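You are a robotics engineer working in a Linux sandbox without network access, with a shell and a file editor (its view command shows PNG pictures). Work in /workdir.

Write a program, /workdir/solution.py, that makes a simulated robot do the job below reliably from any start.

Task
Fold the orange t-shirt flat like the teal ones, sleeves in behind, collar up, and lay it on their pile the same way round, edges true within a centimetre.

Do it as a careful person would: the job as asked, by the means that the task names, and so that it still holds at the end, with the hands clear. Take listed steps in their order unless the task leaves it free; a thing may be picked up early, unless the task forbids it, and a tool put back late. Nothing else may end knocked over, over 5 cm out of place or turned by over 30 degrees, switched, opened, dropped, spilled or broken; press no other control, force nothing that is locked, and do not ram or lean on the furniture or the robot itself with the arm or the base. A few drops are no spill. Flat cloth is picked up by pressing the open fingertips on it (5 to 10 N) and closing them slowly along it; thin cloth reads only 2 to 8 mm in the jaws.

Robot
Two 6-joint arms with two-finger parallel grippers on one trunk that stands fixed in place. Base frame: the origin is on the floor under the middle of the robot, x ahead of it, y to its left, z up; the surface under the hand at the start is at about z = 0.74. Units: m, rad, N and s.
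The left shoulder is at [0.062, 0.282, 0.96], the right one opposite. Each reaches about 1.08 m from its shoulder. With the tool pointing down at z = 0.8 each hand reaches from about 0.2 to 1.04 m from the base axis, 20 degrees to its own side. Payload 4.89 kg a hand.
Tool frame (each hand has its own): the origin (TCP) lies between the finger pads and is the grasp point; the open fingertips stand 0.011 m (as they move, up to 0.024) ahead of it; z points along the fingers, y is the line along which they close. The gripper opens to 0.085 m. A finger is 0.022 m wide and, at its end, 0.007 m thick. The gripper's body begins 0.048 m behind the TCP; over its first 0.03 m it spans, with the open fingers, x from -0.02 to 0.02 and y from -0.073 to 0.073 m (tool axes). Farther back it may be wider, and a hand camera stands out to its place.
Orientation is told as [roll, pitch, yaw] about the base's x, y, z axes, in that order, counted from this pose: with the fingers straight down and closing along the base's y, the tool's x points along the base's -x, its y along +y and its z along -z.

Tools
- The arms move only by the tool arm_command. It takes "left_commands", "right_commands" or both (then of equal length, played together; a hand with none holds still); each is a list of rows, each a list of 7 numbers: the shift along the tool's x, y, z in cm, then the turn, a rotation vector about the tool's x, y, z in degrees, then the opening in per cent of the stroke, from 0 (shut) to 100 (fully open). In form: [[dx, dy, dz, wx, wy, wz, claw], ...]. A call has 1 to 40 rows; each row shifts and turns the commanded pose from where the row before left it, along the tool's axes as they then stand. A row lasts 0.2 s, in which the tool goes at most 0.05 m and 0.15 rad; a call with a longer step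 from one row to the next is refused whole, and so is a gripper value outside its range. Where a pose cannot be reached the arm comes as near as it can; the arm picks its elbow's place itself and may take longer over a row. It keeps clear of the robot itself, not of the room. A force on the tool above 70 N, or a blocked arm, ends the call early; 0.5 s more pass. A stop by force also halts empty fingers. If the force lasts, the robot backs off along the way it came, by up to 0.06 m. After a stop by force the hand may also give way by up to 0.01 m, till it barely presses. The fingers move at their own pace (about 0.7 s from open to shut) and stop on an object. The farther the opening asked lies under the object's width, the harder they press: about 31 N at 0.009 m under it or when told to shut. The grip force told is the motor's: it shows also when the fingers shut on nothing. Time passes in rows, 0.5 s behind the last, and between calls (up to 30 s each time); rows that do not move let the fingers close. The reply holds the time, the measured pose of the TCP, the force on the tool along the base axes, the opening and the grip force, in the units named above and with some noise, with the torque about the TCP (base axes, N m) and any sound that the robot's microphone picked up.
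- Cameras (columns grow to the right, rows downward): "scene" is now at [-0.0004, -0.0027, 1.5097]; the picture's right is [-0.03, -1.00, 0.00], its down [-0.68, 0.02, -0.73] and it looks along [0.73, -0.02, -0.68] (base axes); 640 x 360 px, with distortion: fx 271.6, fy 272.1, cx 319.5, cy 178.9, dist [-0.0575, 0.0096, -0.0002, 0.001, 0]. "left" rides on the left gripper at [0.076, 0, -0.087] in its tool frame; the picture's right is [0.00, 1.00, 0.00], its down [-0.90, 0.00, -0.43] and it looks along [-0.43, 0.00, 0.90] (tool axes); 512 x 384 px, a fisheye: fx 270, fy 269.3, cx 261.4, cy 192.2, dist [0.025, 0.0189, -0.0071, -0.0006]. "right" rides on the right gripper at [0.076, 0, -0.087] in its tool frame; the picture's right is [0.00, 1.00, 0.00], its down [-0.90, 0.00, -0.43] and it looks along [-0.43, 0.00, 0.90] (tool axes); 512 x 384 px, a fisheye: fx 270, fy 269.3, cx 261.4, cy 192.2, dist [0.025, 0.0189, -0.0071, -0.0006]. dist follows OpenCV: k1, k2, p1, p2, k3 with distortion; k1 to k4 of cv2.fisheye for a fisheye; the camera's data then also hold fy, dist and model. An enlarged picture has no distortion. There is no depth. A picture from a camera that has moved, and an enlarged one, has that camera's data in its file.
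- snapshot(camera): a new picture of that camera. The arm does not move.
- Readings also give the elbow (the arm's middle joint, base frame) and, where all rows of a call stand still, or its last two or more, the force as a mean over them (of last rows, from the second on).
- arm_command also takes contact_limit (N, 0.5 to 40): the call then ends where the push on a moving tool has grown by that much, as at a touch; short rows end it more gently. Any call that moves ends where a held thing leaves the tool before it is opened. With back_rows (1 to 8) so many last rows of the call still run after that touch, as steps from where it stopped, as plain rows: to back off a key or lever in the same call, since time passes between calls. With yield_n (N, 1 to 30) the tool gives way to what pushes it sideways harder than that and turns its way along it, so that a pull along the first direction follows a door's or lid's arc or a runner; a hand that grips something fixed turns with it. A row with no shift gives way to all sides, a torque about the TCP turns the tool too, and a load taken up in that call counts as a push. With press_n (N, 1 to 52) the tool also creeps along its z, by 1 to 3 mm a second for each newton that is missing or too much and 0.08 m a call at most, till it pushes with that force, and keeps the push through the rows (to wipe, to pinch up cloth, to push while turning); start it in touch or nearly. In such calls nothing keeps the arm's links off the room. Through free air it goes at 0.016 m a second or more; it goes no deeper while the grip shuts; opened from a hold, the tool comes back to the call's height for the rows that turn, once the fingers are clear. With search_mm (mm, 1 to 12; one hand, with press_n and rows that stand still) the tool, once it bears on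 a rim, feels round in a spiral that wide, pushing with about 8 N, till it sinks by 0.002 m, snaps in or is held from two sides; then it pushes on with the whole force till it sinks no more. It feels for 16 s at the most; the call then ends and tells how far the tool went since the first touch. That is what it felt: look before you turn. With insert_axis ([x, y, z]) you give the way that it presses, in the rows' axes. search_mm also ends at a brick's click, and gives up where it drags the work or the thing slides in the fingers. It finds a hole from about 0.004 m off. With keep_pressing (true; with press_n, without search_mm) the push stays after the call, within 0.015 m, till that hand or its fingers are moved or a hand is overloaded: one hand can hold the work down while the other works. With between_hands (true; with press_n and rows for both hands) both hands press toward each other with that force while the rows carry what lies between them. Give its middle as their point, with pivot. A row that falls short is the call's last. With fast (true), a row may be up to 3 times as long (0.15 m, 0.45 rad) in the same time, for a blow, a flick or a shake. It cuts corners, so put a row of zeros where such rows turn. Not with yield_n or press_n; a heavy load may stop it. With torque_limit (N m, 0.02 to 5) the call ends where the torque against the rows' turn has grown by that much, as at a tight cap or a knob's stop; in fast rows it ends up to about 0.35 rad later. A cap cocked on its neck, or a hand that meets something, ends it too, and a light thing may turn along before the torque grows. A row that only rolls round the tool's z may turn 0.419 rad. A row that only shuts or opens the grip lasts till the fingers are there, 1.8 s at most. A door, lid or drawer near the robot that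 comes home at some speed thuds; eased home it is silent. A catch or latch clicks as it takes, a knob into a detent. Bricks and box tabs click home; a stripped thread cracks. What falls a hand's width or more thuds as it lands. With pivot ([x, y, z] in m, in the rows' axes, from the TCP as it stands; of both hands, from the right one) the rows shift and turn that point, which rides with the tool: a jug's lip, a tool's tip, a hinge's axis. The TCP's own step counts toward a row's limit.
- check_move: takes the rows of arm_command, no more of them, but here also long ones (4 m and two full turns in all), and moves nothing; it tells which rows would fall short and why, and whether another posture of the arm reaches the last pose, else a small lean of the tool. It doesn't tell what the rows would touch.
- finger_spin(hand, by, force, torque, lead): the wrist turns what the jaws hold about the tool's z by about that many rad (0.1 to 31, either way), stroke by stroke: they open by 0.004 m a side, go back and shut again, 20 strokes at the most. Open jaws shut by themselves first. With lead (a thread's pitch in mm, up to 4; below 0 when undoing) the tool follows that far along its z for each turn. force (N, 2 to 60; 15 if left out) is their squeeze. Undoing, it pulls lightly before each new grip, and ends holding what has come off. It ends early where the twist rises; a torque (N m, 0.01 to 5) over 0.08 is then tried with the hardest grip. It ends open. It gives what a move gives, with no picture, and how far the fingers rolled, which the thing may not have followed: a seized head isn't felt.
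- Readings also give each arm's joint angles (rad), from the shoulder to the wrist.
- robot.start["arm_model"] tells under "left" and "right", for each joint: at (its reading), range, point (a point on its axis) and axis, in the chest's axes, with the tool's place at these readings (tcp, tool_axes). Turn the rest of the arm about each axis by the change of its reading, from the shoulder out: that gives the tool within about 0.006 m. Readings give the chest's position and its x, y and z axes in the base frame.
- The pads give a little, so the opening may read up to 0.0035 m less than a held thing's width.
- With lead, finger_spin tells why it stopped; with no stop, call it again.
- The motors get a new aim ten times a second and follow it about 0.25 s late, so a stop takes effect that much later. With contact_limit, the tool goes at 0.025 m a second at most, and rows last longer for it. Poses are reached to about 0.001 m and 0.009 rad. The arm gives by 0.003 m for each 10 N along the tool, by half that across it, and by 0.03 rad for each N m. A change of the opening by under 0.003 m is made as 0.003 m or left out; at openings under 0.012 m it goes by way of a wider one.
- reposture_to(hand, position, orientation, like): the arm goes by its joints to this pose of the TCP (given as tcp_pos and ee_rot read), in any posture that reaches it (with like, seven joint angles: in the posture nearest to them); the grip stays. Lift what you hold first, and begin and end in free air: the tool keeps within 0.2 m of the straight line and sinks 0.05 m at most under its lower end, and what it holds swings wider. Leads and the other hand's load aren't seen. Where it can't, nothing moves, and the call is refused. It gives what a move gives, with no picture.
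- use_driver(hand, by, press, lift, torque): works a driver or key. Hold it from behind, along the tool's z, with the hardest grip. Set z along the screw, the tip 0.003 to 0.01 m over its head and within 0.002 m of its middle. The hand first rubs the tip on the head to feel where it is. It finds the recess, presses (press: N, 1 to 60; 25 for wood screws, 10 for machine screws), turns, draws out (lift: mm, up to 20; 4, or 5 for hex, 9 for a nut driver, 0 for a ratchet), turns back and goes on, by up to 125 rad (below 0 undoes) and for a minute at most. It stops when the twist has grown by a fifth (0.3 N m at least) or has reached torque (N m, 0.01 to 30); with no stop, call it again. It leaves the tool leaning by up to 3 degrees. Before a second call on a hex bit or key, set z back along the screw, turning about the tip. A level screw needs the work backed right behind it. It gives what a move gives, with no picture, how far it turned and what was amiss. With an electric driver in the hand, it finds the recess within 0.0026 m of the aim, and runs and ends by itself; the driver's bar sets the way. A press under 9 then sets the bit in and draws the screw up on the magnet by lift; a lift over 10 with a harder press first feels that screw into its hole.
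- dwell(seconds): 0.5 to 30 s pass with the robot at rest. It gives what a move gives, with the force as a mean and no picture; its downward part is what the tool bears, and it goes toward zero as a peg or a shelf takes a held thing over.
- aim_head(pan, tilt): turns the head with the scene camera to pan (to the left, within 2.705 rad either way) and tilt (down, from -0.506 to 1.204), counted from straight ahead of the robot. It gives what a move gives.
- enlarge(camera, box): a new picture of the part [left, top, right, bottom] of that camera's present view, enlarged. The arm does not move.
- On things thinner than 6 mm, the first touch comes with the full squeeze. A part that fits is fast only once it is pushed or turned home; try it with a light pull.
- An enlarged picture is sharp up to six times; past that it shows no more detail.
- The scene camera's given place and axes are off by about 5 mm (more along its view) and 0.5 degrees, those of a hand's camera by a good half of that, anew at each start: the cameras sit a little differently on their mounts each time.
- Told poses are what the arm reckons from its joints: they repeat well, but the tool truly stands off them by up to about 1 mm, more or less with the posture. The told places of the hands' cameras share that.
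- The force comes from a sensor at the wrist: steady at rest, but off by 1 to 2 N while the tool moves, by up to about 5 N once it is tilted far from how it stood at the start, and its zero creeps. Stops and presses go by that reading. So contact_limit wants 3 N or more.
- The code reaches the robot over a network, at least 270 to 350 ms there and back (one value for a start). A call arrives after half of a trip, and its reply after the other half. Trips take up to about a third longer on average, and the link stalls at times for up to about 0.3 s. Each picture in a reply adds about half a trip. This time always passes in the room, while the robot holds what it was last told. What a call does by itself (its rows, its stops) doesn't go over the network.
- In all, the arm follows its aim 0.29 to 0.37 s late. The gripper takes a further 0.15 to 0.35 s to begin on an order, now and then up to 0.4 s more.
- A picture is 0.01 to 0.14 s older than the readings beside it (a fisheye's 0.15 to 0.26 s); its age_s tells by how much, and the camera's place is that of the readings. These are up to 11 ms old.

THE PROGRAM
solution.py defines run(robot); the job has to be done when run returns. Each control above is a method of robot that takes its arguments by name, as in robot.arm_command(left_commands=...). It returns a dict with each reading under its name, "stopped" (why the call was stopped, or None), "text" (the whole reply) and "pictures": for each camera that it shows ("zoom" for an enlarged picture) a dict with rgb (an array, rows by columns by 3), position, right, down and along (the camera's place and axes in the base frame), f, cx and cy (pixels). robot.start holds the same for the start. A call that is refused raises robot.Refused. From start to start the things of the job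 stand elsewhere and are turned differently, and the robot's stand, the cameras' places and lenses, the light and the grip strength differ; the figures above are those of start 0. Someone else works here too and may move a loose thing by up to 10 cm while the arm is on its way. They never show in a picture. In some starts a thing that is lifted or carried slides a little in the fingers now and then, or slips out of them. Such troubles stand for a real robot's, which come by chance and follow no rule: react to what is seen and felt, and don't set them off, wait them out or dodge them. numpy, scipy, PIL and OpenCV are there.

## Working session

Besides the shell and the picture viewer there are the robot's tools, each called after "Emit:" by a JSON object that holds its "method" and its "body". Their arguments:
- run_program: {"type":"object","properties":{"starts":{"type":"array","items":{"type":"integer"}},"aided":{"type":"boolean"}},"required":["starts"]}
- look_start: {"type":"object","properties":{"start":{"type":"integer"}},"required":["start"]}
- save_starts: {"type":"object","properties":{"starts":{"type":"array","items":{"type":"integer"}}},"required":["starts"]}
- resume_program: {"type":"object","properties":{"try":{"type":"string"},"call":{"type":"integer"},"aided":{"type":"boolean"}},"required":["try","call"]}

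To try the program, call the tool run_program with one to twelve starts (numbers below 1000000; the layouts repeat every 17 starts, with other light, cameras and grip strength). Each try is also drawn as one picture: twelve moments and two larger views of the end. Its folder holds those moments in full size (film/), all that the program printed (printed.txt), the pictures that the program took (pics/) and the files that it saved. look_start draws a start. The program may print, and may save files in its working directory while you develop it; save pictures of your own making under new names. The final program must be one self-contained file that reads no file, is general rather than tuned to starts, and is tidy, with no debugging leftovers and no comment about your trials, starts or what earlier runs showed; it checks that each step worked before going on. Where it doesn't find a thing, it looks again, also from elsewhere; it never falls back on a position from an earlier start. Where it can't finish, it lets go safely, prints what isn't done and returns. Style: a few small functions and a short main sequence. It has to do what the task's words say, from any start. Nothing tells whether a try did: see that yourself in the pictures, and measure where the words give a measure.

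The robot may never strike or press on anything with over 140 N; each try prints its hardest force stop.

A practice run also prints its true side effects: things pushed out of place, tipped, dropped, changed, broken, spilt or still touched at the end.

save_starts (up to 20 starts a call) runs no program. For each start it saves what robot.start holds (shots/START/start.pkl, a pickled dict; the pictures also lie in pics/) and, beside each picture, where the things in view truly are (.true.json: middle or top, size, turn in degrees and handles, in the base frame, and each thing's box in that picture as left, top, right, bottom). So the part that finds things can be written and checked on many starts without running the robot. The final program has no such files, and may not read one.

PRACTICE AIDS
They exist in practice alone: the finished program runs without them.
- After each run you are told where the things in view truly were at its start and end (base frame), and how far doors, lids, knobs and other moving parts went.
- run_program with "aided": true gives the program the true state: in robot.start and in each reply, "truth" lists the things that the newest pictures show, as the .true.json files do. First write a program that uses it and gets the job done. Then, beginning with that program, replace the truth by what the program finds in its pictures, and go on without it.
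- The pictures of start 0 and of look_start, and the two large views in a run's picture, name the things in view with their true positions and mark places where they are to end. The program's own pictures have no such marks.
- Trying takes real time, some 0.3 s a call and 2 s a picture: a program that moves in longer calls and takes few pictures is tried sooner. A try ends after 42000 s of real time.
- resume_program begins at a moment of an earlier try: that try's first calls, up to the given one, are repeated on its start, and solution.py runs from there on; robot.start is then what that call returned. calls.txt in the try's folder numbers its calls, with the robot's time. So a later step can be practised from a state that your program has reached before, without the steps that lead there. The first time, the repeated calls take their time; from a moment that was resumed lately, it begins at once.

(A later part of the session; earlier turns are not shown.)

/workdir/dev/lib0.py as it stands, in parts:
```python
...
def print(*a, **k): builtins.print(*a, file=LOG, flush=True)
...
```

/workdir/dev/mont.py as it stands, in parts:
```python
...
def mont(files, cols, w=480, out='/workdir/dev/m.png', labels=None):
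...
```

View /workdir/dev/m.png

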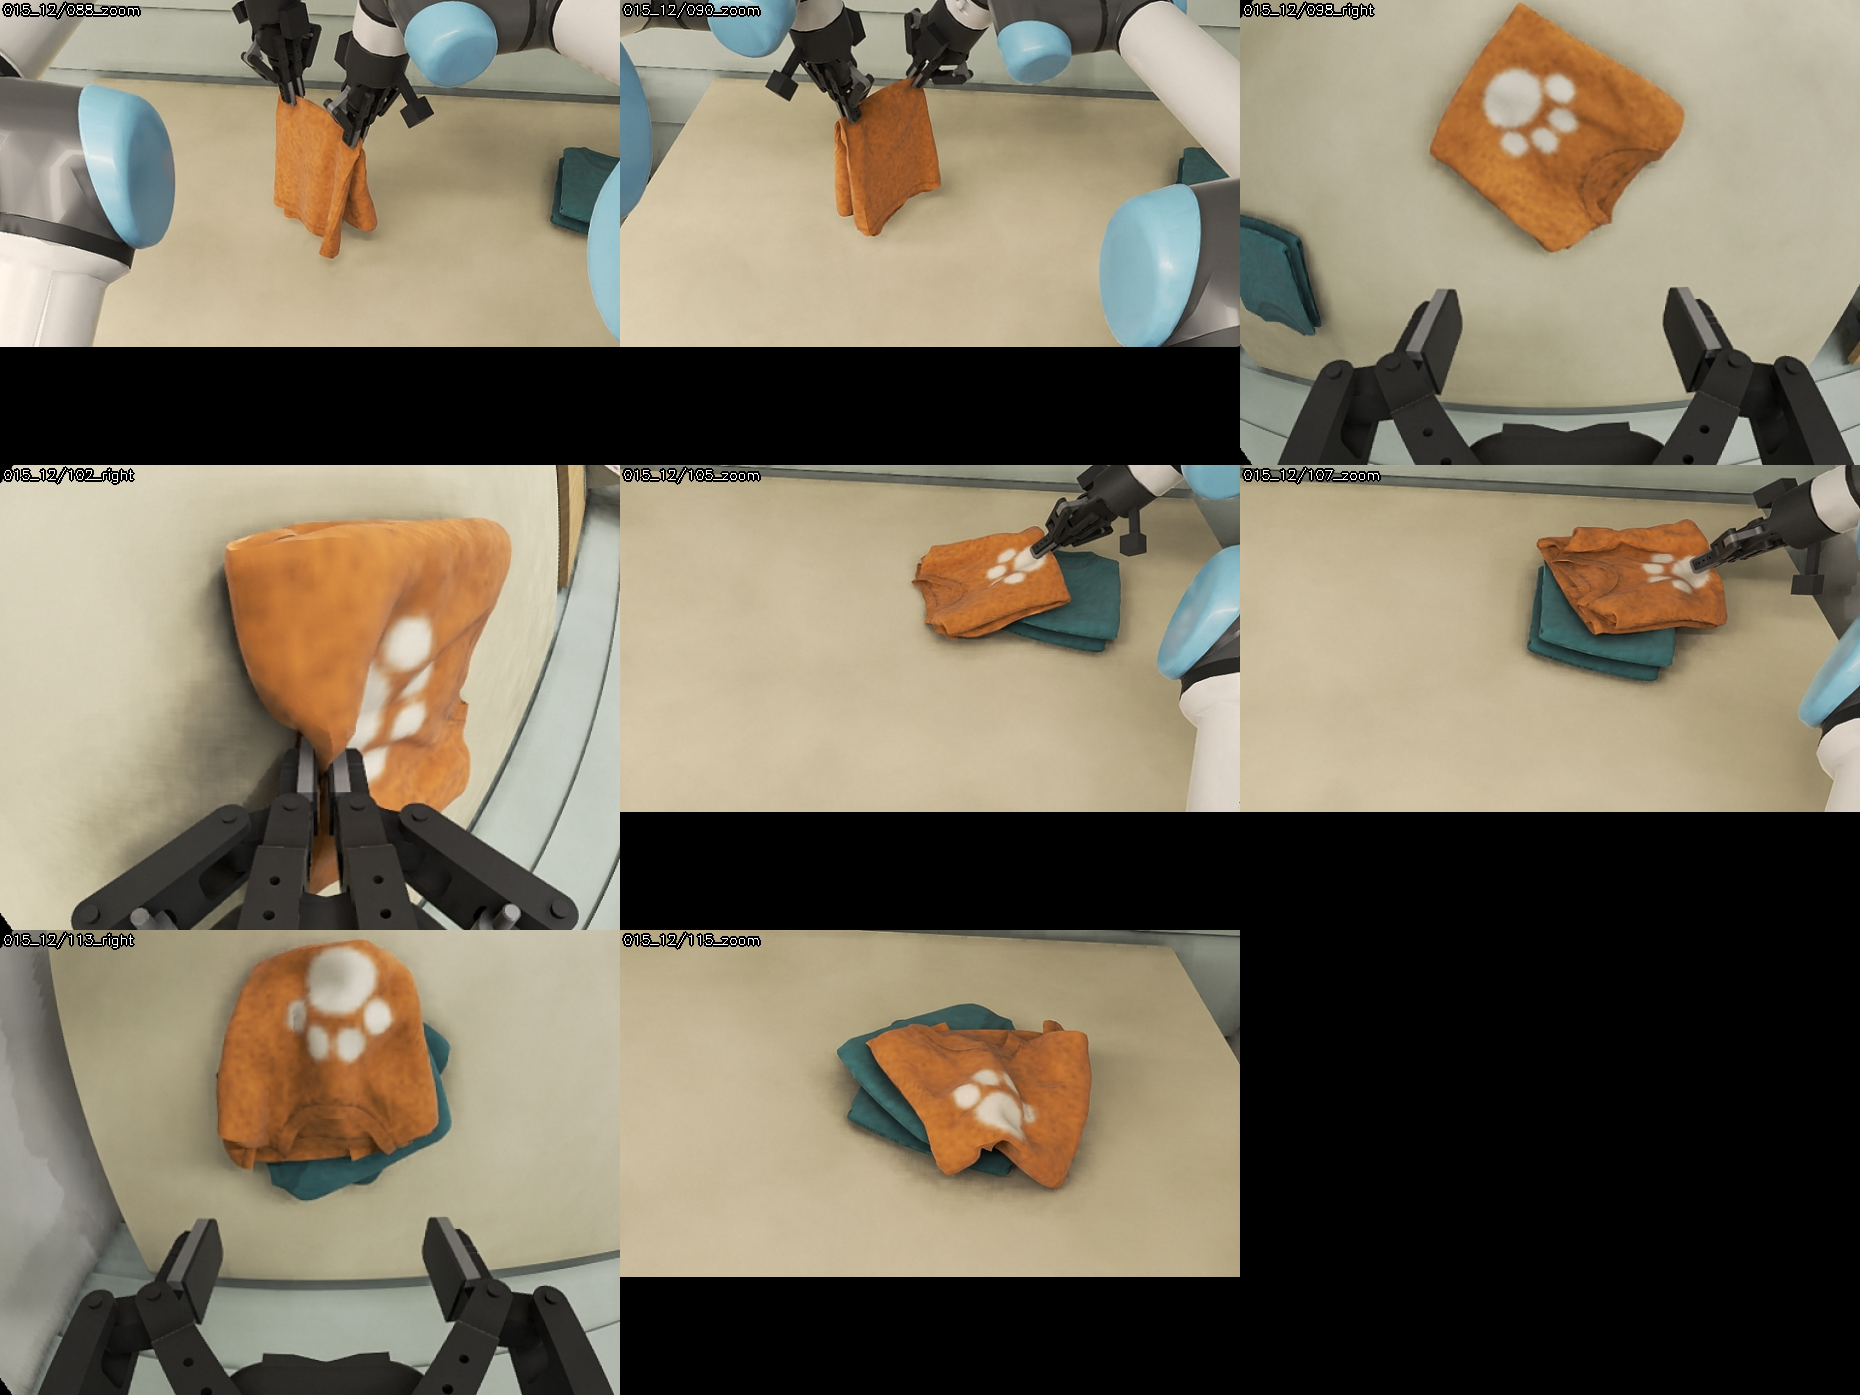

